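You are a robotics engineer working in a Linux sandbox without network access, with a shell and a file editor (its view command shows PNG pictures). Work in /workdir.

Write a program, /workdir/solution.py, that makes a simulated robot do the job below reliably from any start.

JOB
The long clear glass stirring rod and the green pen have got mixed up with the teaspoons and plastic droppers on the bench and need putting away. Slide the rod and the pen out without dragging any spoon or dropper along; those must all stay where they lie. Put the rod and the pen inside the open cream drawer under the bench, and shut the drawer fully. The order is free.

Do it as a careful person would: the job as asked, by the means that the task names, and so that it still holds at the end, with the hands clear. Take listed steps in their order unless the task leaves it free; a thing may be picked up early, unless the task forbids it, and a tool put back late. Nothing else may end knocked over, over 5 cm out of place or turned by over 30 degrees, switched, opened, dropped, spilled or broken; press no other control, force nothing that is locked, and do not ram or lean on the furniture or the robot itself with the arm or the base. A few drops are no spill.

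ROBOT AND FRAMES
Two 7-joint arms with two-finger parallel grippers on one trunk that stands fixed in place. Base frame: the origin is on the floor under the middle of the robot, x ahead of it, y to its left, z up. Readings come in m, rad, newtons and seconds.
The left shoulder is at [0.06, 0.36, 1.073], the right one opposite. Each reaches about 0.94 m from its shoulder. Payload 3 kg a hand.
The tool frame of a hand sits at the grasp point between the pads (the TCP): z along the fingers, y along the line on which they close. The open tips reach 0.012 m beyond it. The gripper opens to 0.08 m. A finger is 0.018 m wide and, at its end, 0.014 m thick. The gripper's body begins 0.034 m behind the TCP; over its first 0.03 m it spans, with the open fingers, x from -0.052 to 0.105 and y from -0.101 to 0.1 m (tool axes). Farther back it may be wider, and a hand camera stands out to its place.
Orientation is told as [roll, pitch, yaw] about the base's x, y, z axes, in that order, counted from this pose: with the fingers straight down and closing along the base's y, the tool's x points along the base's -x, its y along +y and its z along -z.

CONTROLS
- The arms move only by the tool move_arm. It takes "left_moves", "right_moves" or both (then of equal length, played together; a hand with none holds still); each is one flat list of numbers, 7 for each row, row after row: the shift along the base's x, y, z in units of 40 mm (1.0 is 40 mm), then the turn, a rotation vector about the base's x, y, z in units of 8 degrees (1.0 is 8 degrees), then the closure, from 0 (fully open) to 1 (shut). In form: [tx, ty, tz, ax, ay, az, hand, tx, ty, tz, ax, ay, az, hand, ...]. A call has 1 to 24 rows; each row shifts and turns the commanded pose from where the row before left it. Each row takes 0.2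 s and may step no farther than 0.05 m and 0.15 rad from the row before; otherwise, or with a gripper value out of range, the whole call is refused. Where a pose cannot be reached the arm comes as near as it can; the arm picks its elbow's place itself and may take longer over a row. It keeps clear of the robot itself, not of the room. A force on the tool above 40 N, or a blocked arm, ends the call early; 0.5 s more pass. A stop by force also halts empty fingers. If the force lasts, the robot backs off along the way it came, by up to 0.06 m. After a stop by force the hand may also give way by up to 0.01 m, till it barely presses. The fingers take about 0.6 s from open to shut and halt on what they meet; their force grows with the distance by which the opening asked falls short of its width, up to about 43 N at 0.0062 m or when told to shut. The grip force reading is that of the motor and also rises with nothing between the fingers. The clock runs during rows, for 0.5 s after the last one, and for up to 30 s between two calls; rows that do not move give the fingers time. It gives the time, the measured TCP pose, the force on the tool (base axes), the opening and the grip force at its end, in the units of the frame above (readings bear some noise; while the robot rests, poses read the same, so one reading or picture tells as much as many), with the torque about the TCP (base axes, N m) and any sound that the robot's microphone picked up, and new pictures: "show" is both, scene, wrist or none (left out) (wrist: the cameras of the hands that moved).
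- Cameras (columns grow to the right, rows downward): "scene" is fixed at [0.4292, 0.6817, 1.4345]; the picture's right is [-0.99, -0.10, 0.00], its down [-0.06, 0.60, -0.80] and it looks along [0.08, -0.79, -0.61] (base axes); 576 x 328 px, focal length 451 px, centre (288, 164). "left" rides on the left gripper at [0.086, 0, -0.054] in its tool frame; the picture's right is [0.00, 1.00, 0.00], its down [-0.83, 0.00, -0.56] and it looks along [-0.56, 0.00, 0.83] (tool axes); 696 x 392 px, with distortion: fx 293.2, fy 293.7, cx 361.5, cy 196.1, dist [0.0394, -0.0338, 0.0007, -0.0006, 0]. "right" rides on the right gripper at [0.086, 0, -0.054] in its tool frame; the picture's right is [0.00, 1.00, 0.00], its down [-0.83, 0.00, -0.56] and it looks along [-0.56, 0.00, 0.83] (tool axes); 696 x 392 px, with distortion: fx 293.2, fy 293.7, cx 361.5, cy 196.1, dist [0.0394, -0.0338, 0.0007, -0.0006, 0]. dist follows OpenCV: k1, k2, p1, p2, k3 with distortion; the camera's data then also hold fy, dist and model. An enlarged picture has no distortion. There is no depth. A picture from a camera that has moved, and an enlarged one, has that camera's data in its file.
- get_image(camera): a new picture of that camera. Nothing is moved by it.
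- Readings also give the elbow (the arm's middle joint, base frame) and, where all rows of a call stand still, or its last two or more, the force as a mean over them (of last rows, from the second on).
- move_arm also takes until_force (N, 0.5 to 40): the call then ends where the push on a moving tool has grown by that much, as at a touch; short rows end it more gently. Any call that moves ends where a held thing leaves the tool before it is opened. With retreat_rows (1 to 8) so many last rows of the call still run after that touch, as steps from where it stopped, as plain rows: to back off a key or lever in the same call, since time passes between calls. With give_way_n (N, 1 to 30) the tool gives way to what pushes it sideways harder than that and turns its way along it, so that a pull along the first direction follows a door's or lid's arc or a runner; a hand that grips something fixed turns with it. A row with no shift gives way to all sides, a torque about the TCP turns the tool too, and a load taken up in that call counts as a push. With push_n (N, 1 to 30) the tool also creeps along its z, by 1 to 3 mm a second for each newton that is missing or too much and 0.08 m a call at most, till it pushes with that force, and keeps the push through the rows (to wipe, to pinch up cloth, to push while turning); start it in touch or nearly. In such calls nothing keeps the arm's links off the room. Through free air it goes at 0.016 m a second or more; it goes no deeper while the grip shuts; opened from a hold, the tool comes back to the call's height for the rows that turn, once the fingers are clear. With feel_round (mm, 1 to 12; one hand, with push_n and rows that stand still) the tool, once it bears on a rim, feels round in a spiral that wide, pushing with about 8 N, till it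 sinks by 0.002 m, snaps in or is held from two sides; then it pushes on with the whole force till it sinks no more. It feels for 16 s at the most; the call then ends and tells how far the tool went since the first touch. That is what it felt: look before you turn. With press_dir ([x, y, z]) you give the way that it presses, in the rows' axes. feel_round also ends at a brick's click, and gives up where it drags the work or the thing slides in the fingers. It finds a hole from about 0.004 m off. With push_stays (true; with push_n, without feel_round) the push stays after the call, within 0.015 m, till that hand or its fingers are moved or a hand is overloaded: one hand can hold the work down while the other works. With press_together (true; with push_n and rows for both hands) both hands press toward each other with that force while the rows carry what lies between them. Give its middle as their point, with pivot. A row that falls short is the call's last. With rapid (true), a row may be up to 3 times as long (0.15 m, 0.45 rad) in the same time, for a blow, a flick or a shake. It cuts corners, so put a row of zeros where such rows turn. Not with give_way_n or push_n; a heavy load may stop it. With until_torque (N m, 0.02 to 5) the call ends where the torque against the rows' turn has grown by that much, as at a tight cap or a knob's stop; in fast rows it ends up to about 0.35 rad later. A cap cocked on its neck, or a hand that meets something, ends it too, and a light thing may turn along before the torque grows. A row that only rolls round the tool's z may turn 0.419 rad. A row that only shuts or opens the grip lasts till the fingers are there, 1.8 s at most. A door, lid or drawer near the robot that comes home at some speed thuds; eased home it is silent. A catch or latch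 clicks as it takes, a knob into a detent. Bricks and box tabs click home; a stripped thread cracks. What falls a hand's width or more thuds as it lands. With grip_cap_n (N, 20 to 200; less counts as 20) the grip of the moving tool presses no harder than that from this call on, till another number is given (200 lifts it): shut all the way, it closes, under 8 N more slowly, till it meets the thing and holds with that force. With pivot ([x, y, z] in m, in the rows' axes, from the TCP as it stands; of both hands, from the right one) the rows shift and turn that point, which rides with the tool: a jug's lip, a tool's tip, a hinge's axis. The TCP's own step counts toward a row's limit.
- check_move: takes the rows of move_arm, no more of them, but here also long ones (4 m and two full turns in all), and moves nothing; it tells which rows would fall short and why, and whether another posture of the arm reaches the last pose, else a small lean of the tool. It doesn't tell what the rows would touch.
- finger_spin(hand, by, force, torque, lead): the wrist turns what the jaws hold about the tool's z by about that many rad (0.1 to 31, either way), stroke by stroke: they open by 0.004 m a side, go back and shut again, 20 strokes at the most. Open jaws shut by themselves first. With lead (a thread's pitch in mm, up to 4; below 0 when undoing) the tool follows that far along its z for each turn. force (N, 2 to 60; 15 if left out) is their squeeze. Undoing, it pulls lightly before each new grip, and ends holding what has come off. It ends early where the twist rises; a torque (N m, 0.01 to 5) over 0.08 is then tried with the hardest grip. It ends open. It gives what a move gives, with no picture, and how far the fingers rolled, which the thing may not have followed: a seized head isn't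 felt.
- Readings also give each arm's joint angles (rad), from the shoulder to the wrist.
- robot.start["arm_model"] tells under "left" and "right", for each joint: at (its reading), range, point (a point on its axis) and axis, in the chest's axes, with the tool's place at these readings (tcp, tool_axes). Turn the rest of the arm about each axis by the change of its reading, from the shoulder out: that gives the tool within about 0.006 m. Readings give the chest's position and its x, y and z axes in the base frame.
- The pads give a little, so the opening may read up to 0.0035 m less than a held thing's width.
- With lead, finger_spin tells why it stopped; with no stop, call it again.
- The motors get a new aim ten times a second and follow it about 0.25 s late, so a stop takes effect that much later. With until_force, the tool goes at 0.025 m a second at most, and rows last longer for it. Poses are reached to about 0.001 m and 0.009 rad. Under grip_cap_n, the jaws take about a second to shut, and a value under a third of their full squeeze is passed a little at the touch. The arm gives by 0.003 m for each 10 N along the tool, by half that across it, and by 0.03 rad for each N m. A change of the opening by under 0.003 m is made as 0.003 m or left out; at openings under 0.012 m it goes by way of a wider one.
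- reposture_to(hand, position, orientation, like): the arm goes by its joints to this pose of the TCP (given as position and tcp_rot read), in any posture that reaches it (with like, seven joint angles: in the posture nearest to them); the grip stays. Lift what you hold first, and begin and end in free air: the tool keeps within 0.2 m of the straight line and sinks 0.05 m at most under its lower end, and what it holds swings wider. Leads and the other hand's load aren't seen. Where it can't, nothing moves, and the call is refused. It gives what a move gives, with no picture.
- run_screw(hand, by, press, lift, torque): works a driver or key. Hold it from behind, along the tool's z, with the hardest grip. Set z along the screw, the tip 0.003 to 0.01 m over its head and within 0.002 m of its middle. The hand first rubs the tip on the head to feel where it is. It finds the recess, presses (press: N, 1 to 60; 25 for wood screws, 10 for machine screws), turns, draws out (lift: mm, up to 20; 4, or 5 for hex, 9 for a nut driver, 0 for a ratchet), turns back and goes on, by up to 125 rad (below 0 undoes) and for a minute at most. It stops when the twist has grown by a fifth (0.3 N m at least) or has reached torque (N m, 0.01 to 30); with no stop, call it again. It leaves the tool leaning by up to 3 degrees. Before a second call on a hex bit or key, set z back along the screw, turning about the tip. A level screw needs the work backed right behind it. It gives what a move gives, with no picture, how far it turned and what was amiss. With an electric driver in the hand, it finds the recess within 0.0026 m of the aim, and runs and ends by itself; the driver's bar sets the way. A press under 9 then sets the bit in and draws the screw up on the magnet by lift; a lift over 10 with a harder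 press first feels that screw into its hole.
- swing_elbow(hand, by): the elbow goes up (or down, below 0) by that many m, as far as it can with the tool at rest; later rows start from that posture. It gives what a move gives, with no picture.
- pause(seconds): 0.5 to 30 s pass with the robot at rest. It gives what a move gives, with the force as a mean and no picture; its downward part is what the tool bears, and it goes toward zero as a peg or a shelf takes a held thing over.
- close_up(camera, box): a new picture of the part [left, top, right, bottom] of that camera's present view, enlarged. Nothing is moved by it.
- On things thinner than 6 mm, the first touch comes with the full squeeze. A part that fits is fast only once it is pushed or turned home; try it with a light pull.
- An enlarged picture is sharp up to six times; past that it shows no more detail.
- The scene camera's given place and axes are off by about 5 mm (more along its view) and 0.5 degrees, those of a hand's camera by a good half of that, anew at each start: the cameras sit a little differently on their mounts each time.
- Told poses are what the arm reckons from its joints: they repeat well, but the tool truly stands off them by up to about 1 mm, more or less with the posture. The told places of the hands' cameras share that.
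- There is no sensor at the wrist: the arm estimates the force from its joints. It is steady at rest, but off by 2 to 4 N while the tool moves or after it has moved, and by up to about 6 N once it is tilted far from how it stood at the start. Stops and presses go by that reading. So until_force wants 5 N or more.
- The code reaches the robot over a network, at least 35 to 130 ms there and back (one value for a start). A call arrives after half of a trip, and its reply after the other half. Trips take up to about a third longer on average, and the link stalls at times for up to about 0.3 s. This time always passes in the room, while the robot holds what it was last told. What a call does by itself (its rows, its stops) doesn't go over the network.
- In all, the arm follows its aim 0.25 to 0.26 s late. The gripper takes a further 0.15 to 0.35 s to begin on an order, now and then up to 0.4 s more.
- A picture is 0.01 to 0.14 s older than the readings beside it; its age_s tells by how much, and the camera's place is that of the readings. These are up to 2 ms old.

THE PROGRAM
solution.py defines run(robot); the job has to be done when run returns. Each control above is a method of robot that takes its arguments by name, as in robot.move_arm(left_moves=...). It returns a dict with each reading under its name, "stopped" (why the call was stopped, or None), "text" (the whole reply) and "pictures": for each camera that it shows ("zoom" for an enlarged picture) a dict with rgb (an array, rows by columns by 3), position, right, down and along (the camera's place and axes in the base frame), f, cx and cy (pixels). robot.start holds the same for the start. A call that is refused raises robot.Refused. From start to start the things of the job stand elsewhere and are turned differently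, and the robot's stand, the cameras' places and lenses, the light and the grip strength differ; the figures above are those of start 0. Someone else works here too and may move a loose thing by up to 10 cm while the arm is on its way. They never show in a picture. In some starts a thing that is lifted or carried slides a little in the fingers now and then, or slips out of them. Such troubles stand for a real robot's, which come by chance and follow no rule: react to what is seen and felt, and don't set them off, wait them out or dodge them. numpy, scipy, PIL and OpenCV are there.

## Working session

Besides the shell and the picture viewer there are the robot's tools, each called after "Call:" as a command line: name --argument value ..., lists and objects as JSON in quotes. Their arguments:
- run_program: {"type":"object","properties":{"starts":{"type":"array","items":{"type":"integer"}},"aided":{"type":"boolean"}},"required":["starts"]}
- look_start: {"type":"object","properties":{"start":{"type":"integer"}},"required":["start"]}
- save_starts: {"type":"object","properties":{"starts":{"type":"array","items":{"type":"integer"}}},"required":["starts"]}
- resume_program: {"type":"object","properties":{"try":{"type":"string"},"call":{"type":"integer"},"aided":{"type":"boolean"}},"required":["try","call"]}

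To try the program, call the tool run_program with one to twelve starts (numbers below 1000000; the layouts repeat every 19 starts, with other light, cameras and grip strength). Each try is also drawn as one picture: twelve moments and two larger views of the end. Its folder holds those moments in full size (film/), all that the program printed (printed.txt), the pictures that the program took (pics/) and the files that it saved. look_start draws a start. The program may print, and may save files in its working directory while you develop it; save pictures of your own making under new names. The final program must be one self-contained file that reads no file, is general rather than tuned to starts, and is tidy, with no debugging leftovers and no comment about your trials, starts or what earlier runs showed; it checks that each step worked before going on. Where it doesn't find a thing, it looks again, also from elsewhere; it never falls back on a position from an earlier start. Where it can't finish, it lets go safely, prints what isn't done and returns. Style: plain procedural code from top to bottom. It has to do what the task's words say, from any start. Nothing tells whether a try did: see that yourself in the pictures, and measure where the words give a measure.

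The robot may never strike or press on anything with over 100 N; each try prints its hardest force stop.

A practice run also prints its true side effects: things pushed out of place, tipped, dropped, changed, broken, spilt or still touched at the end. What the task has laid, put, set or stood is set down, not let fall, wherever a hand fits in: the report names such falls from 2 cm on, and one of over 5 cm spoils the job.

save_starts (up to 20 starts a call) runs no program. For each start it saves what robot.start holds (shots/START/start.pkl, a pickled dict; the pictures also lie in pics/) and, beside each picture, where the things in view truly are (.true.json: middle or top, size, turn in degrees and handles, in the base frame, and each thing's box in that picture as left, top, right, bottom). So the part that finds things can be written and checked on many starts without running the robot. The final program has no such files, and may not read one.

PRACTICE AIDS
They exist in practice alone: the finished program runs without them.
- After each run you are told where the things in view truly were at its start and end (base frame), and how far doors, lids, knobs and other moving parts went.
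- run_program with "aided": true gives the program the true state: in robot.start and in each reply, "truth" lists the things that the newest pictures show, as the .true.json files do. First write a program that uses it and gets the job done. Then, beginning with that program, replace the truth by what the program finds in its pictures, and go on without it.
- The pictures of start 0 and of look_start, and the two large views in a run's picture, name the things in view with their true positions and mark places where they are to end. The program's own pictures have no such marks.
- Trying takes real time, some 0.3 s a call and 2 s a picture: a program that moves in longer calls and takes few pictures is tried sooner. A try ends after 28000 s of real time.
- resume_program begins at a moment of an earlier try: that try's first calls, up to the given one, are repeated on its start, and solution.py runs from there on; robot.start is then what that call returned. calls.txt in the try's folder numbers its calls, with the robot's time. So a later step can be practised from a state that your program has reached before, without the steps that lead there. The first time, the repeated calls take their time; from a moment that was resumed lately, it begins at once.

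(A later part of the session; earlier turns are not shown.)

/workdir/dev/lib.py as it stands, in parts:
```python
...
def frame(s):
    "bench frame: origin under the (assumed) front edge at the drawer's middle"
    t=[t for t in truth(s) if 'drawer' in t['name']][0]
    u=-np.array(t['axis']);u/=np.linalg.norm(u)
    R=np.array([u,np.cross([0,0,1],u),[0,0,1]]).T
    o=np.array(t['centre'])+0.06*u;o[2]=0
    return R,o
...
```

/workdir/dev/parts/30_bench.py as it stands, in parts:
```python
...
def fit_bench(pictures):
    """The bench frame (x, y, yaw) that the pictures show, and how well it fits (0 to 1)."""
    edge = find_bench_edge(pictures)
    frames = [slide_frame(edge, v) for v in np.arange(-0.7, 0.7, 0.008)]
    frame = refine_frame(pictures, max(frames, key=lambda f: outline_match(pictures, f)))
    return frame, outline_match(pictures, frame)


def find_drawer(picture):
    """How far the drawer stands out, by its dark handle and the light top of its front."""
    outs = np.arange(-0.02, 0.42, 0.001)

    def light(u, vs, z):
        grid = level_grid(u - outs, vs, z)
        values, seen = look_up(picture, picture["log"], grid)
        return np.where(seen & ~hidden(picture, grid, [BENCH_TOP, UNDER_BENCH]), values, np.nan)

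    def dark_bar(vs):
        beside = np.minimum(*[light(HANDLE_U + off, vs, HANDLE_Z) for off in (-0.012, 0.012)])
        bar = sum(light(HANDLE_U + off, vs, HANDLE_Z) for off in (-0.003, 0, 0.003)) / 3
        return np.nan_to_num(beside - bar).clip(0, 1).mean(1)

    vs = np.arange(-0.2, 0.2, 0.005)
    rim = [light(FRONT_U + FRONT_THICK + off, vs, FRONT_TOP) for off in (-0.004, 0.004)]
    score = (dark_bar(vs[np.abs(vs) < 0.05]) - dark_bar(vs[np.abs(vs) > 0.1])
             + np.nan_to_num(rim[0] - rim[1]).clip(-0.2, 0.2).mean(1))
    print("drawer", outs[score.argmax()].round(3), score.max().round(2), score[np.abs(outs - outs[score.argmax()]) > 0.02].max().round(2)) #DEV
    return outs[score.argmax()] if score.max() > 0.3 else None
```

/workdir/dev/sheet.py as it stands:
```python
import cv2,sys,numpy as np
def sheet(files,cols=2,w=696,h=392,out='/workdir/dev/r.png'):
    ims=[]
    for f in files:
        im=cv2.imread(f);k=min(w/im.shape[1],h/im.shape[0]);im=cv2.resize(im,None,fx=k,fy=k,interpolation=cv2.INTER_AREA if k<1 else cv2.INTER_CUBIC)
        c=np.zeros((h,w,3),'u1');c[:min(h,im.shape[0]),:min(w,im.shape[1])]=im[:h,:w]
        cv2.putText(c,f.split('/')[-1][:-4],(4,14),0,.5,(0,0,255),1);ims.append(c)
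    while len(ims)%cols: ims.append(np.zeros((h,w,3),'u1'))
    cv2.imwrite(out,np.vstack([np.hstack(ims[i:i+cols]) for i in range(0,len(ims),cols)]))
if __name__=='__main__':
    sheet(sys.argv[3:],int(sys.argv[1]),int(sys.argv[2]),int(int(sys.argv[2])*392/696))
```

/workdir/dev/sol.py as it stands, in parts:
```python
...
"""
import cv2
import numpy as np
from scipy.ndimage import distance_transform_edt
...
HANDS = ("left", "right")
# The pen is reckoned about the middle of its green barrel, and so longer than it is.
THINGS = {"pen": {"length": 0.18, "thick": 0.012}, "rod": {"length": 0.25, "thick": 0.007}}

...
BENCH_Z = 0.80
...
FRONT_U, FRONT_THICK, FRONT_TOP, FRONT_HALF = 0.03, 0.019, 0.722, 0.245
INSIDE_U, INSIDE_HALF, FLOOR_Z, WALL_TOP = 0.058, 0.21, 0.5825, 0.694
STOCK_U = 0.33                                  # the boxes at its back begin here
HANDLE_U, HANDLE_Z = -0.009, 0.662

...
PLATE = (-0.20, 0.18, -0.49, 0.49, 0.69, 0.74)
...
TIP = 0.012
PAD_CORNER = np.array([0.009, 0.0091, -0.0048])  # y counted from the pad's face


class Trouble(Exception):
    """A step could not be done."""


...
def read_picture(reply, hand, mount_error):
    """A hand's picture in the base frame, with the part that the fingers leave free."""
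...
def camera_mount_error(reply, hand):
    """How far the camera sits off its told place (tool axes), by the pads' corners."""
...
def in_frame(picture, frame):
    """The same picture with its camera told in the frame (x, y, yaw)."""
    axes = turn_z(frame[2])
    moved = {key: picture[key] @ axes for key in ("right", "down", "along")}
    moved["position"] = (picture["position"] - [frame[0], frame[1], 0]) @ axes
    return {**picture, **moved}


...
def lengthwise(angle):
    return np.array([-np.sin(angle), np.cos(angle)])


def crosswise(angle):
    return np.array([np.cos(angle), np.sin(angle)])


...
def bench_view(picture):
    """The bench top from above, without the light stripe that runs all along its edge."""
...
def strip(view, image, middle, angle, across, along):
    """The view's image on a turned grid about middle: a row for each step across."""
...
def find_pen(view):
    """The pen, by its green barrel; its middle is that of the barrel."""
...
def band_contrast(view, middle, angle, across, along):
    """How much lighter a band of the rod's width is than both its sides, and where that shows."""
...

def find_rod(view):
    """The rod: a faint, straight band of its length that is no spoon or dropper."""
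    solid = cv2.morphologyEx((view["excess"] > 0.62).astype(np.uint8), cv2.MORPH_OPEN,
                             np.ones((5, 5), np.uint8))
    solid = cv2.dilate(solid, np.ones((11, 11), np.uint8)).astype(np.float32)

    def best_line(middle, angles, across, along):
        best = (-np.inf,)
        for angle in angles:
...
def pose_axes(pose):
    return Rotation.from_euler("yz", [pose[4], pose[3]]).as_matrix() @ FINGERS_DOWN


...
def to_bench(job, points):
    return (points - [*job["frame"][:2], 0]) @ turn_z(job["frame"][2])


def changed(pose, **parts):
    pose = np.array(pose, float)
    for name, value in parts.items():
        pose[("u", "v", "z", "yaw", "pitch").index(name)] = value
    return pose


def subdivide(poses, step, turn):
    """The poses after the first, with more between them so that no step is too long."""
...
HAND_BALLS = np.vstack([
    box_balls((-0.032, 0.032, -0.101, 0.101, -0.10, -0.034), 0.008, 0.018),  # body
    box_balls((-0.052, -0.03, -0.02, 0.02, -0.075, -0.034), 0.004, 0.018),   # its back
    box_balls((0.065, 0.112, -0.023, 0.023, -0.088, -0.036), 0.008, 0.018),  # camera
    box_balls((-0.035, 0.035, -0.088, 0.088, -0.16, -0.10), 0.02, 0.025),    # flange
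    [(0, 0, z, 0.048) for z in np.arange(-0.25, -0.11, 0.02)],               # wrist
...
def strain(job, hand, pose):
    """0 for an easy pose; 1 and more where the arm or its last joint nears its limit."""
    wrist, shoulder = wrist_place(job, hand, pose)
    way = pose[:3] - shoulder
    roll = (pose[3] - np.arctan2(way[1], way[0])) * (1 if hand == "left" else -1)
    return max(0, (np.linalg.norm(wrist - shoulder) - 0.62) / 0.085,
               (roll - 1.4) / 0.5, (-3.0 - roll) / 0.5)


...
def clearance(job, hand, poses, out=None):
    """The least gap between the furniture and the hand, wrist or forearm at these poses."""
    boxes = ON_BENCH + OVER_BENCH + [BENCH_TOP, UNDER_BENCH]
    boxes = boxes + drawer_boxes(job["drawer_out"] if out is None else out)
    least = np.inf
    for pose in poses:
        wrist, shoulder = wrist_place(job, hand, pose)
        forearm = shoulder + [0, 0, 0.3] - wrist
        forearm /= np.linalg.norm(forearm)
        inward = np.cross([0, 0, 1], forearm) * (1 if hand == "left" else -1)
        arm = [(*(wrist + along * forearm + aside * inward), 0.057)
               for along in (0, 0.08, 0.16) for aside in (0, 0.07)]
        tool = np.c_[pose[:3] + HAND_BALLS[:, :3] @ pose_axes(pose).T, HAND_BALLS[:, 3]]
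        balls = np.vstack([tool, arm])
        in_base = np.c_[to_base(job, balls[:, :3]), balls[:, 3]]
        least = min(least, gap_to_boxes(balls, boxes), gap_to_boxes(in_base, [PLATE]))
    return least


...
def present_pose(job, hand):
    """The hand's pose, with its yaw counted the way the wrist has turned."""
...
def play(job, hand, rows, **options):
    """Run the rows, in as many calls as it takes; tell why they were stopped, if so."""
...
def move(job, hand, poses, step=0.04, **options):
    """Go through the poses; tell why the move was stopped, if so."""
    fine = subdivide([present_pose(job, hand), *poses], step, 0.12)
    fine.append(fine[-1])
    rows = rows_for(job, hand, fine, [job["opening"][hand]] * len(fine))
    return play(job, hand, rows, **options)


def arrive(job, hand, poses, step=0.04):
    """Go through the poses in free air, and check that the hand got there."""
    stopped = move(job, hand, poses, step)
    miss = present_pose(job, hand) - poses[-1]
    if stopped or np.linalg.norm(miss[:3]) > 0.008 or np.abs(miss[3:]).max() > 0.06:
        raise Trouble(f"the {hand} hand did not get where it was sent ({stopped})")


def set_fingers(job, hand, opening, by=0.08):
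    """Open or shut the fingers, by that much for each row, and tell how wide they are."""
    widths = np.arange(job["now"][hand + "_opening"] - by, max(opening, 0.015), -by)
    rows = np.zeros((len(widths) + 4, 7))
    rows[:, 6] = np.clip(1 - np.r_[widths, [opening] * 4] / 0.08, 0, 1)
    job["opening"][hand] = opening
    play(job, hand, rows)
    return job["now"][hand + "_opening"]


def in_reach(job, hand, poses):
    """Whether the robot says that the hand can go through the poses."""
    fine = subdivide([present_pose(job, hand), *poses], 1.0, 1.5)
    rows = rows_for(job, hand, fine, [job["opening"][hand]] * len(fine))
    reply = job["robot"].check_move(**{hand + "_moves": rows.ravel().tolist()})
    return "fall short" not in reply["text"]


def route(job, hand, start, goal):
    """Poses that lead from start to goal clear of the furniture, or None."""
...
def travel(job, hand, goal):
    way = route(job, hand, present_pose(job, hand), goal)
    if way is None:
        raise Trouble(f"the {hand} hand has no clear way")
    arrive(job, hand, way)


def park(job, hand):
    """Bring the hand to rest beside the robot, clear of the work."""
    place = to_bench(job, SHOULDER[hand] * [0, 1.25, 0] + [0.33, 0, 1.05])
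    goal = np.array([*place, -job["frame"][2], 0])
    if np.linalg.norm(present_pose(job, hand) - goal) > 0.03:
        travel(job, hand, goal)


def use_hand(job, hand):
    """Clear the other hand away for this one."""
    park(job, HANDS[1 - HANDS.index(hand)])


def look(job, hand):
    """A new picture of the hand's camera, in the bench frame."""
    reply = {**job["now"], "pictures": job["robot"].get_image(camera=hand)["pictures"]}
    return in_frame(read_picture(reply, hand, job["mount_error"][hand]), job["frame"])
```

```bash
cd /workdir/dev; sed -i 's/^HANDLE_U, HANDLE_Z = -0.009, 0.662/HANDLE_U, HANDLE_Z, HANDLE_RADIUS = -0.003, 0.662, 0.005/' parts/10_head.py
python3 - <<'E'
s=open('/workdir/dev/parts/40_things.py').read()
a=s.index('def find_rod(view):')
s=s[:a]+'''def best_band(view, middle, angles, across, along):
    """The band of the rod's length that stands out most and is no spoon or dropper."""
    solid = cv2.morphologyEx((view["excess"] > 0.62).astype(np.uint8), cv2.MORPH_OPEN,
                             np.ones((5, 5), np.uint8))
    solid = cv2.dilate(solid, np.ones((11, 11), np.uint8)).astype(np.float32)
    size = round(THINGS["rod"]["length"] / (along[1] - along[0]))
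    best = {"score": -np.inf}
    for angle in angles:
        contrast, shows = band_contrast(view, middle, angle, across, along)
        vote = (np.tanh(contrast / 0.2) - 0.4) * shows
        vote[strip(view, solid, middle, angle, across, along) > 0.5] = -0.6
        score = cv2.blur(vote.astype(np.float32), (size, 1), borderType=cv2.BORDER_CONSTANT)
        row, column = np.unravel_index(score.argmax(), score.shape)
        if score[row, column] > best["score"]:
            share = shows[row, max(0, column - size // 2):column + size // 2].sum() / size
            place = middle + across[row] * crosswise(angle) + along[column] * lengthwise(angle)
            best = {"middle": place, "angle": angle, "whole": share > 0.9,
                    "score": score[row, column]}
    return best


def find_rod(view, near=None):
    """The rod, anywhere in the view or close to where it was seen before."""
    least = 0.1 if near else 0.22
    if near is None:
        corners = view["places"][0, 0], view["places"][-1, -1]
        half = np.linalg.norm(corners[1] - corners[0]) / 2 + 0.02
        near = best_band(view, np.mean(corners, 0), np.radians(np.arange(-90, 90, 1.5)),
                         np.arange(-half, half, 0.001), np.arange(-half, half, 0.004))
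    rod = best_band(view, near["middle"], near["angle"] + np.radians(np.arange(-4, 4.1, 0.25)),
                    np.arange(-0.02, 0.02, 0.001), np.arange(-0.25, 0.25, 0.002))
    note("rod", rod) #DEV
    return rod if rod["score"] > least else None


def find_thing(view, name, near=None):
    if view is None:
        return None
    return find_rod(view, near) if name == "rod" else find_pen(view)


def gap_to_rectangle(places, middle, angle, length, width):
    """The distance of each place from a turned rectangle."""
    offset = (places - middle) @ np.c_[lengthwise(angle), crosswise(angle)]
    return np.linalg.norm(np.maximum(np.abs(offset) - [length / 2, width / 2], 0), axis=1)


def find_clutter(view, name, thing):
    """The places (u, v) on the bench that all the other things take up."""
    mask = cv2.morphologyEx((view["excess"] > 0.25).astype(np.uint8), cv2.MORPH_OPEN,
                            np.ones((3, 3), np.uint8))
    places = view["places"][::2, ::2][mask[::2, ::2] > 0]
    own = gap_to_rectangle(places, thing["middle"], thing["angle"], THINGS[name]["length"], 0)
    places = places[(own > 0.012) & (places[:, 0] > 0.008)]
    # What stands higher than the view's plane shows farther from the camera than it is.
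    nearer = (view["camera"][:2] - places) * 0.008 / (view["camera"][2] - view["z"])
    return np.vstack([places, places + nearer])


'''
open('/workdir/dev/parts/40_things.py','w').write(s)

s=open('/workdir/dev/parts/50_room.py').read()
s=s.replace('''    return max(0, (np.linalg.norm(wrist - shoulder) - 0.62) / 0.085,
               (roll - 1.4) / 0.5, (-3.0 - roll) / 0.5)''','''    stretch = np.linalg.norm(wrist - shoulder)
    return max(0, (stretch - 0.62) / 0.085, (0.33 - stretch) / 0.08,
               (roll - 1.4) / 0.5, (-3.0 - roll) / 0.5)''')
s=s.replace('''    """The least gap between the furniture and the hand, wrist or forearm at these poses."""''','''    """The least gap between the furniture and the forearm, the hand or its load at these poses."""''')
s=s.replace('''    least = np.inf
    for pose in poses:''','''    carried = np.vstack([HAND_BALLS, job["load"]])
    least = np.inf
    for pose in poses:''')
s=s.replace('''tool = np.c_[pose[:3] + HAND_BALLS[:, :3] @ pose_axes(pose).T, HAND_BALLS[:, 3]]''','''tool = np.c_[pose[:3] + carried[:, :3] @ pose_axes(pose).T, carried[:, 3]]''')
open('/workdir/dev/parts/50_room.py','w').write(s)

s=open('/workdir/dev/parts/60_move.py').read()
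s=s.replace('''def set_fingers(job, hand, opening, by=0.08):''','''def set_fingers(job, hand, opening, by=0.08):''')
s=s.replace('''    play(job, hand, rows)
    return job["now"][hand + "_opening"]''','''    play(job, hand, rows, grip_cap_n=GRIP)
    return job["now"][hand + "_opening"]''')
a=s.index('def use_hand')
s=s[:a]+'''def use_hand(job, hand):
    """Clear the other hand away for this one."""
    park(job, HANDS[1 - HANDS.index(hand)])
    job["hand"] = hand


def handiest(job, poses):
    """Take the hand that has the least trouble with the poses; None if neither reaches."""
    strains = {hand: max(strain(job, hand, pose) for pose in poses) for hand in HANDS}
    hand = min(HANDS, key=lambda hand: strains[hand] + 0.4 * (hand != job["hand"]))
    if strains[hand] > 1:
        hand = min(HANDS, key=strains.get)
    if strains[hand] > 1:
        return None
    use_hand(job, hand)
    return hand


def look(job, hand):
    """A new picture of the hand's camera, in the bench frame."""
    reply = {**job["now"], "pictures": job["robot"].get_image(camera=hand)["pictures"]}
    return in_frame(read_picture(reply, hand, job["mount_error"][hand]), job["frame"])


def look_from(job, pose):
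    """A picture from that pose, or None if no hand gets there."""
    pose = np.array(pose, float)
    hand = handiest(job, [pose])
    if hand is None or clearance(job, hand, [pose]) < 0.015:
        return None
    job["opening"][hand] = 0.08
    travel(job, hand, pose)
    return look(job, hand)


'''
open('/workdir/dev/parts/60_move.py','w').write(s)

s=open('/workdir/dev/parts/10_head.py').read()
s=s.replace('''class Trouble''','''NO_LOAD = np.zeros((0, 4))

GRIP = 25                                       # N
HOVER_Z = BENCH_Z + 0.05
GRASP_Z = BENCH_Z + TIP + 0.001


class Trouble''').replace("pad's face\n\n\nNO_LOAD","pad's face\nNO_LOAD")
s=s.replace("import cv2\n","import itertools\n\nimport cv2\n")
open('/workdir/dev/parts/10_head.py','w').write(s)
E
cat > parts/70_pick.py <<'E'
# ---------------------------------------------------------------- taking a thing from the bench
# A grasp is a dict: hand, pose, opening, and how far the thing's middle lies along the tool's x.

def search_bench(job, name):
    """Look over the bench till the thing shows; give it and the clutter round it, or None."""
    def survey(u, v):
        picture = look_from(job, (u, v, 1.0, 0, -0.12))
        view = None if picture is None else bench_view(picture)
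        return view, find_thing(view, name)

    for u, v in VIEWPOINTS:
        view, thing = survey(u, v)
        if thing and (not thing["whole"] or abs(thing["middle"][1] - v) > 0.13):
            closer = survey(u, thing["middle"][1])
            view, thing = closer if closer[0] is not None else (view, thing)
        if thing:
            return thing, find_clutter(view, name, thing)
    return None


def drawer_pose(job, name, yaw, z):
    """Where the hand goes down into the drawer: midway between its front and the bench."""
    side = np.sign(yaw)
    v = -0.02 * side if name == "rod" else 0.06 * side
    return np.array([(FRONT_U + FRONT_THICK - job["drawer_out"]) / 2, v, z, side * np.pi / 2, 0])


def rate_grasp(job, name, thing, clutter, hand, side, along, aside):
    """The grasp that far along the thing and that far toward the bench's edge, with its cost."""
    size, angle = THINGS[name], thing["angle"]
    place = thing["middle"] + along * lengthwise(angle) - aside * crosswise(angle)
    pose = np.array([*place, GRASP_Z, angle + side * np.pi / 2, 0])
    opening = min(0.08, size["thick"] + 2 * aside + 0.022)
    drawn = thing["middle"] - aside / 2 * crosswise(angle)
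    gap = min(gap_to_rectangle(clutter, place, angle, 0.02, opening + 0.03).min(initial=1),
              gap_to_rectangle(clutter, drawn, angle, size["length"], aside).min(initial=1)
              if aside else 1)
    effort = max(strain(job, hand, pose),
                 strain(job, hand, drawer_pose(job, name, side, FLOOR_Z + TIP)))
    if gap < 0.002 or effort > 1 or (aside and min(place[0], drawn[0] - aside / 2) < 0.015):
        return None
    room = clearance(job, hand, [changed(pose, z=z) for z in (GRASP_Z, HOVER_Z - 0.02, HOVER_Z)])
    if room < 0.004:
        return None
    cost = ((max(0, 0.02 - room) / 0.008) ** 2 + (max(0, 0.015 - gap) / 0.005) ** 2
            + (along / 0.05) ** 2 + (aside / 0.02) ** 2 + 2 * effort ** 2
            + 0.2 * ((side > 0) == (hand == "left")) + 0.5 * (hand != job["hand"]))
    return {"hand": hand, "side": side, "pose": pose, "opening": opening, "cost": cost,
            "middle": -along * side, "room": room, "gap": gap, "aside": aside}


def rank_grasps(job, name, thing, clutter, hands=HANDS, sides=(-1, 1)):
    """The grasps that keep clear of the furniture and the clutter, the best first."""
    reach = THINGS[name]["grip"]
    choices = itertools.product(hands, sides, np.linspace(-reach, reach, 13),
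                                (0, 0.007, 0.014, 0.021, 0.028))
    grasps = [rate_grasp(job, name, thing, clutter, *choice) for choice in choices]
    return sorted(filter(None, grasps), key=lambda grasp: grasp["cost"])


def hover_over(job, name, thing, clutter):
    """Bring a hand over the best grasp that the robot can reach."""
    for grasp in rank_grasps(job, name, thing, clutter)[:30]:
        hand = grasp["hand"]
        way = route(job, hand, present_pose(job, hand), changed(grasp["pose"], z=HOVER_Z))
        if way and in_reach(job, hand, [*way, grasp["pose"]]):
            use_hand(job, hand)
            job["opening"][hand] = 0.08
            note("plan", grasp) #DEV
            arrive(job, hand, way)
            return grasp
    raise Trouble(f"no hand gets at the {name}")


def line_up(job, name, thing, clutter, grasp):
    """Follow the thing from close by till two looks agree on where it lies."""
    hand, before = grasp["hand"], None
    for _ in range(5):
        seen = find_thing(bench_view(look(job, hand)), name, thing)
        if seen is None:
            break
        shift = seen["middle"] - thing["middle"]
        across, along = shift @ crosswise(thing["angle"]), shift @ lengthwise(thing["angle"])
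        turn = (seen["angle"] - thing["angle"] + np.pi / 2) % np.pi - np.pi / 2
        note("line", name, seen, across, along, turn) #DEV
        if abs(across) > 0.012 or abs(along) > 0.025 or abs(turn) > 0.12:
            break
        if before and abs(across) < 0.002 and abs(along) < 0.01 and abs(turn) < 0.03:
            return thing, grasp
        before, thing = thing, {**seen, "angle": thing["angle"] + turn}
        grasps = rank_grasps(job, name, thing, clutter, [hand], [grasp["side"]])
        if not grasps:
            break
        here = present_pose(job, hand)[:2]
        grasp = min(grasps, key=lambda g: g["cost"] + 40 * np.linalg.norm(g["pose"][:2] - here))
        job["opening"][hand] = grasp["opening"]
        travel(job, hand, changed(grasp["pose"], z=HOVER_Z))
    raise Trouble(f"the {name} no longer lies where it was seen")


def touch_down(job, hand, pose, level):
    """Lower the hand till it touches, and tell how high over the level its tips then are."""
    arrive(job, hand, [changed(pose, z=level + TIP + 0.02)], 0.025)
    move(job, hand, [changed(pose, z=level + TIP - 0.007)], 0.003, until_force=6)
    note("touch", job["now"]["stopped"], present_pose(job, hand), job["now"][hand + "_ft_force"]) #DEV
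    return present_pose(job, hand)[2] - TIP - level


def holds(job, hand, name):
    return -0.0045 < job["now"][hand + "_opening"] - THINGS[name]["thick"] < 0.003


def take_hold(job, name, grasp):
    """Set the fingertips on the bench on both sides of the thing and close them on it."""
    hand = grasp["hand"]
    height = touch_down(job, hand, grasp["pose"], BENCH_Z)
    if abs(height) > 0.003:
        raise Trouble(f"the fingers did not come down on the bench beside the {name}")
    grasp["pose"][2] = BENCH_Z + TIP + height + 0.0008
    arrive(job, hand, [grasp["pose"]])
    set_fingers(job, hand, 0, by=0.006)
    note("grip", job["now"][hand + "_opening"], job["now"][hand + "_grasp_force"], present_pose(job, hand)) #DEV
    if not holds(job, hand, name):
        raise Trouble(f"the fingers did not close on the {name}")
    half = THINGS[name]["length"] / 2
    job["load"] = np.array([(grasp["middle"] + x, 0, 0.008, 0.005)
                            for x in np.linspace(-half, half, 21)])
    job["taken_from"] = grasp["pose"]


def carry(job, hand, name, poses, step):
    """Go through the poses, and check that the thing is still in the fingers."""
    try:
        arrive(job, hand, poses, step)
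    finally:
        if not holds(job, hand, name):
            job["load"] = NO_LOAD
    if not holds(job, hand, name):
        raise Trouble(f"the {name} has slipped out of the fingers")


def slide_out(job, name, grasp, clutter):
    """Draw the thing toward the bench's edge as far as its way is free, and lift it."""
    hand, pose = grasp["hand"], grasp["pose"]
    angle = pose[3] - np.pi / 2
    middle = pose[:2] + grasp["middle"] * pose_axes(pose)[:2, 0]

    def room(by):
        place, centre = pose[:2] - [by, 0], middle - [by, 0]
        gap = min(gap_to_rectangle(clutter, centre, angle, THINGS[name]["length"], 0.012).min(initial=1),
                  gap_to_rectangle(clutter, place, angle, 0.02, 0.042).min(initial=1))
        lifted = changed(pose, u=place[0], z=HOVER_Z - 0.01)
        return np.array([gap, clearance(job, hand, [lifted])])

    needed, slide = np.minimum(room(0) - 0.001, 0.012), 0
    for by in np.arange(0.005, min(pose[0], middle[0]) - 0.015, 0.005):
        if (room(by) < needed).any():
            break
        slide = by
    note("slide", slide, needed) #DEV
    grasp["pose"] = job["taken_from"] = changed(pose, u=pose[0] - slide)
    carry(job, hand, name, [grasp["pose"]], 0.008)
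    carry(job, hand, name, [changed(grasp["pose"], z=HOVER_Z - 0.005)], 0.012)


E
cat > parts/80_drawer.py <<'E'
# ---------------------------------------------------------------- the drawer

def measure_drawer(job):
    """Look how far the drawer stands out."""
    for u, v in DRAWER_VIEWPOINTS:
        picture = look_from(job, (u, v, 0.97, 0, 0.15))
        out = None if picture is None else find_drawer(picture)
        if out is not None:
            job["drawer_out"] = out
            return picture
    raise Trouble("the drawer is not to be seen")


def rim_pose(out, inside):
    """Where shut fingers touch the top of the drawer's front, from inside or outside."""
    u = FRONT_U - out + (FRONT_THICK + 0.009 if inside else -0.009)
    return np.array([u, 0, FRONT_TOP - 0.004, 0, 0.2 if inside else 0])


def shove_front(job, out):
    """Draw the drawer out or push it in to there, by the top of its front."""
    pull = out > job["drawer_out"]
    start = rim_pose(job["drawer_out"], pull) + [0.015 if pull else -0.015, 0, 0, 0, 0]
    end = rim_pose(out, pull)
    hand = handiest(job, [start, end])
    if hand is None:
        raise Trouble("no hand gets at the drawer")
    job["opening"][hand] = 0
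    travel(job, hand, changed(start, z=HOVER_Z))
    arrive(job, hand, [changed(start, z=FRONT_TOP + 0.025)])
    if move(job, hand, [start], 0.005, until_force=10):
        raise Trouble("the fingers landed on the drawer's front")
    move(job, hand, [end], 0.005, until_force=35)
    note("shove", job["now"]["stopped"], present_pose(job, hand), job["now"][hand + "_ft_force"]) #DEV
    job["drawer_out"] = out + end[0] - present_pose(job, hand)[0]
    away = present_pose(job, hand) + [0.008 if pull else -0.008, 0, 0, 0, 0]
    arrive(job, hand, [away, changed(away, z=HOVER_Z)])


def make_room(job):
    """See to it that the drawer stands out far enough for a hand to go down into it."""
    for _ in range(3):
        measure_drawer(job)
        corners = to_bench(job, np.array([[PLATE[1], y, 0] for y in np.linspace(*PLATE[2:4], 99)]))
        nearest = corners[np.abs(corners[:, 1]) < FRONT_HALF + 0.02, 0].max(initial=-1)
        wanted = min(ROOMY, FRONT_U - nearest - 0.015)
        note("room", job["drawer_out"], wanted) #DEV
        if job["drawer_out"] > wanted - 0.012:
            return
        shove_front(job, wanted)
    raise Trouble("the drawer does not come out far enough")


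def way_to_drawer(job, hand, goal):
    """Poses that keep the thing low over the bench or the drawer for as long as may be."""
    start = present_pose(job, hand)
    needed = min(0.012, clearance(job, hand, [start]) - 0.002)
    for lane in (0.022, 0.0, -0.04, goal[0]):
        lane = min(lane, start[0])
        way = [changed(start, u=lane), changed(start, u=lane, v=goal[1]),
               changed(goal, yaw=start[3]), goal]
        if clearance(job, hand, subdivide([start, *way], 0.015, 0.1)) >= needed:
            return way
    raise Trouble("there is no clear way to the drawer")


def lay_in_drawer(job, name, grasp):
    """Carry the thing over the drawer, set it down on the drawer's floor and leave it there."""
    hand = grasp["hand"]
    over = drawer_pose(job, name, grasp["side"], present_pose(job, hand)[2])
    low = changed(over, z=FLOOR_Z + TIP + 0.02)
    spot = changed(low, u=max(low[0], -0.095)) if name == "pen" else low
    carry(job, hand, name, way_to_drawer(job, hand, over), 0.03)
    note("down", clearance(job, hand, subdivide([over, low], 0.01, 1)), clearance(job, hand, [spot])) #DEV
    carry(job, hand, name, [low, spot], 0.025)
    height = touch_down(job, hand, spot, FLOOR_Z)
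    if not job["now"]["stopped"] or height > 0.017 or not holds(job, hand, name):
        raise Trouble(f"the {name} did not come down on the drawer's floor")
    set_fingers(job, hand, 0.03, by=0.005)
    job["load"] = NO_LOAD
    arrive(job, hand, [spot, low], 0.02)
    arrive(job, hand, [changed(over, z=0.68)]); look(job, hand) #DEV
    arrive(job, hand, [changed(over, z=HOVER_Z)])


def shut_drawer(job):
    """Push the drawer in by its front while the hand has room, and then home by its handle."""
    if job["drawer_out"] > AJAR + 0.02:
        shove_front(job, AJAR)
    home = np.array([HANDLE_U - (HANDLE_RADIUS + 0.009) / np.cos(LEAN), 0, HANDLE_Z, 0, LEAN])
    start = home - [job["drawer_out"] + 0.025, 0, 0, 0, 0]
    hand = handiest(job, [start, home])
    if hand is None:
        raise Trouble("no hand gets at the drawer's handle")
    job["opening"][hand] = 0
    travel(job, hand, changed(start, z=HOVER_Z))
    arrive(job, hand, [start])
    move(job, hand, [home - [0.015, 0, 0, 0, 0]], 0.005, until_force=35)
    note("push1", job["now"]["stopped"], present_pose(job, hand) - home, job["now"][hand + "_ft_force"]) #DEV
    move(job, hand, [home + [0.015, 0, 0, 0, 0]], 0.002, until_force=25)
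    note("push2", job["now"]["stopped"], present_pose(job, hand) - home, job["now"][hand + "_ft_force"]) #DEV
    job["drawer_out"] = max(0, home[0] - present_pose(job, hand)[0])
    away = home - [0.07, 0, 0, 0, 0]
    arrive(job, hand, [away, changed(away, u=away[0] - 0.03, z=HOVER_Z)])


E
cat > parts/90_run.py <<'E'
# ---------------------------------------------------------------- the job

def put_away(job, name):
    found = search_bench(job, name)
    if found is None:
        raise Trouble(f"the {name} is not to be seen")
    thing, clutter = found
    note("found", name, thing, len(clutter)) #DEV
    grasp = hover_over(job, name, thing, clutter)
    thing, grasp = line_up(job, name, thing, clutter, grasp)
    note("grasp", grasp) #DEV
    take_hold(job, name, grasp)
    slide_out(job, name, grasp, clutter)
    lay_in_drawer(job, name, grasp)


def run(robot):
    start = robot.start
    job = {"robot": robot, "now": start, "hand": "left", "load": NO_LOAD, "drawer_out": 0.38,
           "opening": {hand: start[hand + "_opening"] for hand in HANDS},
           "mount_error": {hand: camera_mount_error(start, hand) for hand in HANDS}}
    job["frame"], quality = fit_bench([read_picture(start, hand, job["mount_error"][hand]) for hand in HANDS])
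    job["yaw"] = {hand: -job["frame"][2] for hand in HANDS}
    note("frame", job["frame"], quality) #DEV
    make_room(job)
    for name in THINGS:
        for _ in range(3):
            try:
                put_away(job, name)
                break
            except Trouble as trouble:
                print(trouble)
                if len(job["load"]):
                    return
    measure_drawer(job)
    shut_drawer(job)
    measure_drawer(job)
E
cat > parts/99_dev.py <<'E'


def note(*items): #DEV
    def show(x): #DEV
        if isinstance(x, dict): return "{" + " ".join(f"{k}={show(v)}" for k, v in x.items()) + "}" #DEV
        if isinstance(x, (np.ndarray, list, tuple)): return "(" + " ".join(show(v) for v in x) + ")" #DEV
        if isinstance(x, (float, np.floating)): return f"{x:.4f}" #DEV
        return str(x) #DEV
    open("log.txt", "a").write(" ".join(show(x) for x in items) + "\n") #DEV
E
python3 - <<'E'
s=open('/workdir/dev/parts/10_head.py').read()
s=s.replace('''THINGS = {"pen": {"length": 0.18, "thick": 0.012}, "rod": {"length": 0.25, "thick": 0.007}}''','''# A thing is gripped no farther than "grip" from its middle.
THINGS = {"pen": {"length": 0.18, "thick": 0.011, "grip": 0.03},
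          "rod": {"length": 0.25, "thick": 0.007, "grip": 0.072}}''')
s=s.replace('''GRASP_Z = BENCH_Z + TIP + 0.001
''','''GRASP_Z = BENCH_Z + TIP + 0.001
ROOMY, AJAR = 0.305, 0.105                      # how far the drawer stands out
LEAN = -0.45                                    # the hand's pitch at the handle
VIEWPOINTS = [(-0.03, 0.13), (-0.03, 0.38), (-0.03, -0.08), (-0.1, 0.25), (-0.1, 0.02),
              (-0.03, 0.6), (-0.03, -0.2)]
DRAWER_VIEWPOINTS = [(-0.2, 0.05), (-0.15, -0.05), (-0.26, 0.0)]
''')
open('/workdir/dev/parts/10_head.py','w').write(s)
s=open('/workdir/dev/parts/30_bench.py').read()
s=s.replace('print("drawer"','note("drawer"')
open('/workdir/dev/parts/30_bench.py','w').write(s)
E
cat > build.py <<'E'
import glob,sys
src=''.join(open(f).read() for f in sorted(glob.glob('/workdir/dev/parts/*.py')))
open('/workdir/dev/sol.py','w').write(src)
if 'final' in sys.argv:
    src='\n'.join(l for l in src.split('\n') if '#DEV' not in l).rstrip('\n')+'\n'
if len(sys.argv)>1: open('/workdir/solution.py','w').write(src)
E
python3 build.py dev; python3 -c "import sol"
```

```text
(no output)
```

```bash
cd /workdir/dev; python3 - <<'E'
s=open('parts/70_pick.py').read()
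s=s.replace('"middle": -along * side','"middle": along * side')
s=s.replace('''def drawer_pose(job, name, yaw, z):
    """Where the hand goes down into the drawer: midway between its front and the bench."""
    side = np.sign(yaw)
    v = -0.02 * side if name == "rod" else 0.06 * side
''','''def drawer_pose(job, name, side, middle, z):
    """Where the hand goes down into the drawer: midway between its front and the bench."""
    v = side * (0.7 * middle if name == "rod" else 0.06)
''')
s=s.replace("drawer_pose(job, name, side, FLOOR_Z + TIP)","drawer_pose(job, name, side, along * side, FLOOR_Z + TIP)")
open('parts/70_pick.py','w').write(s)
s=open('parts/80_drawer.py').read()
s=s.replace('drawer_pose(job, name, grasp["side"], present','drawer_pose(job, name, grasp["side"], grasp["middle"], present')
open('parts/80_drawer.py','w').write(s)
s=open('parts/60_move.py').read()
s=s.replace('''    reply = {**job["now"], "pictures": job["robot"].get_image(camera=hand)["pictures"]}
''','''    reply = {**job["now"], "pictures": job["robot"].get_image(camera=hand)["pictures"]} #FINAL
    got = job["robot"].get_image(camera=hand); reply = {**job["now"], "pictures": got["pictures"]}; record(job, hand, reply, got) #DEV
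''')
open('parts/60_move.py','w').write(s)
s=open('parts/99_dev.py').read()
s+='''LOOKS = [] #DEV
def record(job, hand, reply, got): #DEV
    import pickle #DEV
    truth = {} #DEV
    for t in got.get("truth") or []: #DEV
        if t["name"] in ("pen", "stirring rod"): #DEV
            truth[t["name"][-3:]] = [*to_bench(job, np.array(t["centre"])), (np.radians(t["yaw"]) - job["frame"][2]) % np.pi - np.pi / 2] #DEV
        if "drawer" in t["name"]: truth["out"] = t["now"] #DEV
    note("LOOK", len(LOOKS), hand, reply["time_s"], present_pose(job, hand), truth) #DEV
    pickle.dump((job["frame"], job["mount_error"], hand, reply, truth), open(f"look{len(LOOKS):02d}.pkl", "wb")) #DEV
    LOOKS.append(1) #DEV
'''
open('parts/99_dev.py','w').write(s)
E
cat > build.py <<'E'
import glob,sys
src=''.join(open(f).read() for f in sorted(glob.glob('/workdir/dev/parts/*.py')))
dev='\n'.join(l for l in src.split('\n') if '#FINAL' not in l)
final='\n'.join(l.replace(' #FINAL','') for l in src.split('\n') if '#DEV' not in l).rstrip('\n')+'\n'
open('/workdir/dev/sol.py','w').write(dev)
if len(sys.argv)>1: open('/workdir/solution.py','w').write(final if sys.argv[1]=='final' else dev)
E
python3 build.py dev; python3 -c "import sol"
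```

```text
(no output)
```

Call:
run_program --starts '[3]' --aided true

```text
start 3: the program ran to its end; ended at 46 s after 26 calls; force stops 0; side effects: pens is still touched; picture: runs/007_start3/film.png
truly, at the start (base frame, m): stirring rod middle [0.72, -0.012, 0.803], turned -90.0 degrees; valves drawer middle [0.61, -0.12, 0.622], slid to 0.25 (shut 0.0, open 0.38); pen middle [0.72, 0.238, 0.805], turned -90.0 degrees; teaspoon middle [0.77, 0.098, 0.807], turned -80.0 degrees; dropper middle [0.88, -0.263, 0.807], turned 75.0 degrees; teaspoon middle [0.725, -0.232, 0.807], turned 70.0 degrees; left instrument stand flow dial middle [0.82, -0.022, 0.86], turned to 0.0 degrees (shut 0.0, open 240.0); dropper middle [0.77, 0.268, 0.807], turned -100.0 degrees; teaspoon middle [0.725, 0.398, 0.807], turned -70.0 degrees; supply box middle [0.812, -0.205, 0.61], turned -85.0 degrees
truly, at the end (base frame, m): stirring rod middle [0.72, -0.012, 0.803], turned -90.0 degrees; valves drawer middle [0.562, -0.12, 0.622], slid to 0.2976 (shut 0.0, open 0.38); pen middle [0.692, -0.185, 0.836], turned -90.0 degrees; teaspoon middle [0.77, 0.098, 0.807], turned -80.0 degrees; dropper middle [0.88, -0.263, 0.807], turned 75.0 degrees; teaspoon middle [0.725, -0.232, 0.807], turned 70.0 degrees; left instrument stand flow dial middle [0.82, -0.022, 0.86], turned to 0.0 degrees (shut 0.0, open 240.0); supply box middle [0.764, -0.205, 0.61], turned -85.0 degrees; supply box middle [0.764, -0.035, 0.61], turned -96.0 degrees; left instrument stand range dial middle [0.84, -0.022, 1.174], turned to 0.0 degrees (shut 0.0, open 240.0); left instrument stand zero dial middle [0.84, 0.033, 1.174], turned to 120.0 degrees (shut 0.0,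 open 240.0); dropper middle [0.77, 0.268, 0.807], turned -100.0 degrees
truly, parts that move: valves drawer slides from 0 (shut) to 380 (open) mm: 250 at the start, 250 to 297.6 on the way, 297.6 at the end; left instrument stand flow dial turns from 0 (shut) to 240 (open) degrees: 0 at the start, 0 to 0 on the way, 0 at the end; eluents cupboard door turns from 0 (shut) to 100 (open) degrees: 0 at the start, 0 to 0 on the way, 0 at the end; left instrument stand range dial turns from 0 (shut) to 240 (open) degrees: 0 at the start, 0 to 0 on the way, 0 at the end; left instrument stand zero dial turns from 0 (shut) to 240 (open) degrees: 120 at the start, 120 to 120 on the way, 120 at the end
the left hand did not get where it was sent (None)
```

```bash
cd /workdir/runs/007_start3; cat log.txt; tail -5 calls.txt | cut -c1-400
```

```text
frame (0.6731 -0.1214 0.0068) 0.7889
LOOK 0 left 6.7000 (-0.1997 0.0502 0.9696 -0.0017 0.1500) {rod=(0.0476 0.1091 0.8030 -0.0068) out=0.2500 pen=(0.0493 0.3591 0.8050 -0.0068)}
drawer 0.2520 0.8400 0.1400
room 0.2520 0.3050
shove None (-0.2395 0.0013 0.7189 0.0018 0.1870) (18.2000 -0.4000 -6.5000)
LOOK 1 left 19.1000 (-0.1995 0.0500 0.9704 -0.0001 0.1520) {rod=(0.0476 0.1091 0.8030 -0.0068) out=0.2976 pen=(0.0493 0.3591 0.8050 -0.0068)}
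drawer 0.3000 1.0200 0.1400
room 0.3000 0.3050
LOOK 2 left 21.2000 (-0.0305 0.1310 0.9990 -0.0048 -0.1150) {rod=(0.0476 0.1091 0.8030 -0.0068) out=0.2976 pen=(0.0493 0.3591 0.8050 -0.0068)}
LOOK 3 left 24.3000 (-0.0300 0.3811 0.9998 0.0003 -0.1240) {rod=(0.0476 0.1091 0.8030 -0.0068) out=0.2976 pen=(0.0493 0.3591 0.8050 -0.0068)}
found pen {middle=(0.0535 0.3771) angle=-0.0280 whole=True} 4018
plan {hand=left side=-1 pose=(0.0473 0.4073 0.8130 -1.5988 0.0000) opening=0.0470 cost=6.2059 middle=-0.0300 room=0.0165 gap=0.0051 aside=0.0070}
LOOK 4 left 29.1000 (0.0471 0.4069 0.8499 -1.5948 0.0000) {rod=(0.0476 0.1091 0.8030 -0.0068) out=0.2976 pen=(0.0493 0.3591 0.8050 -0.0068)}
line pen {middle=(0.0510 0.3715) angle=-0.0012 whole=True} -0.0023 -0.0056 0.0268
LOOK 5 left 30.6000 (0.0436 0.4017 0.8498 -1.5708 -0.0020) {rod=(0.0476 0.1091 0.8030 -0.0068) out=0.2976 pen=(0.0493 0.3591 0.8050 -0.0068)}
line pen {middle=(0.0510 0.3720) angle=-0.0021 whole=True} -0.0000 0.0005 -0.0010
grasp {hand=left side=-1 pose=(0.0440 0.4015 0.8130 -1.5720 0.0000) opening=0.0470 cost=4.6674 middle=-0.0300 room=0.0172 gap=0.0072 aside=0.0070}
touch stopped in row 10 (left hand): the force on the tool changed by as much as was asked; the commanded pose now lies on the row's line, as far along as the tool got (0.0447 0.4007 0.8124 -1.5708 0.0000) (1.1000 0.8000 0.0000)
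grip 0.0109 22.7000 (0.0434 0.4023 0.8135 -1.5798 0.0000)
slide 0.0250 (0.0116 0.0120)
22 35.5 s move_arm
23 38.5 s move_arm
24 40.1 s move_arm
25 41.6 s move_arm
26 45.8 s move_arm
```

View /workdir/runs/007_start3/film.png

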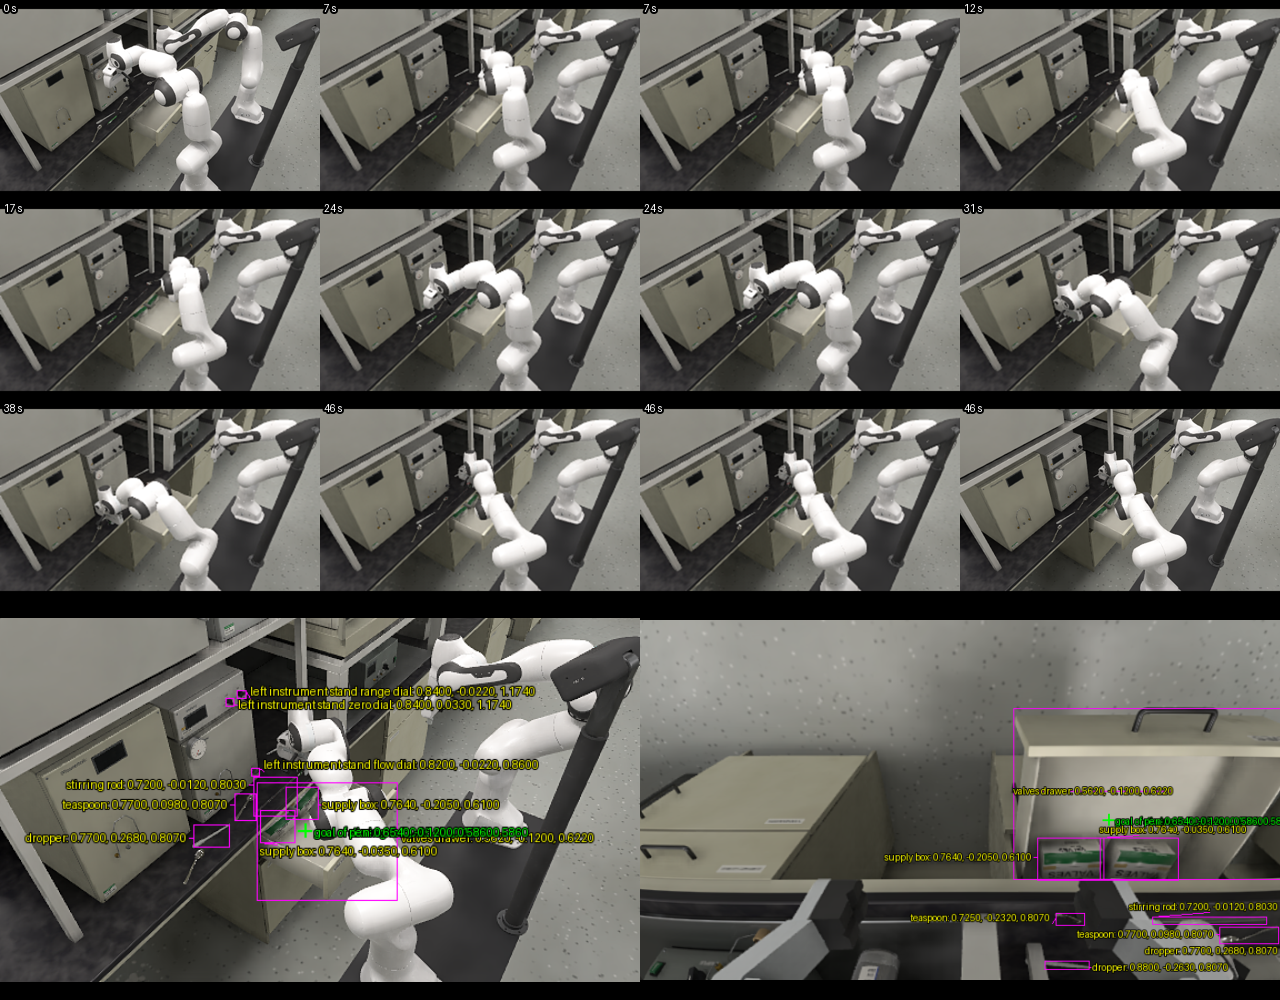

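```bash
cd /workdir/dev; ls ../runs/007_start3/pics | tr '\n' ' '; python3 sheet.py 2 696 $(ls ../runs/007_start3/pics/*left.png | tail -4)
```

```text
000_left.json 000_left.png 000_right.json 000_right.png 000_scene.json 000_scene.png 004_left.json 004_left.png 013_left.json 013_left.png 015_left.json 015_left.png 018_left.json 018_left.png 021_left.json 021_left.png 024_left.json 024_left.png 
```

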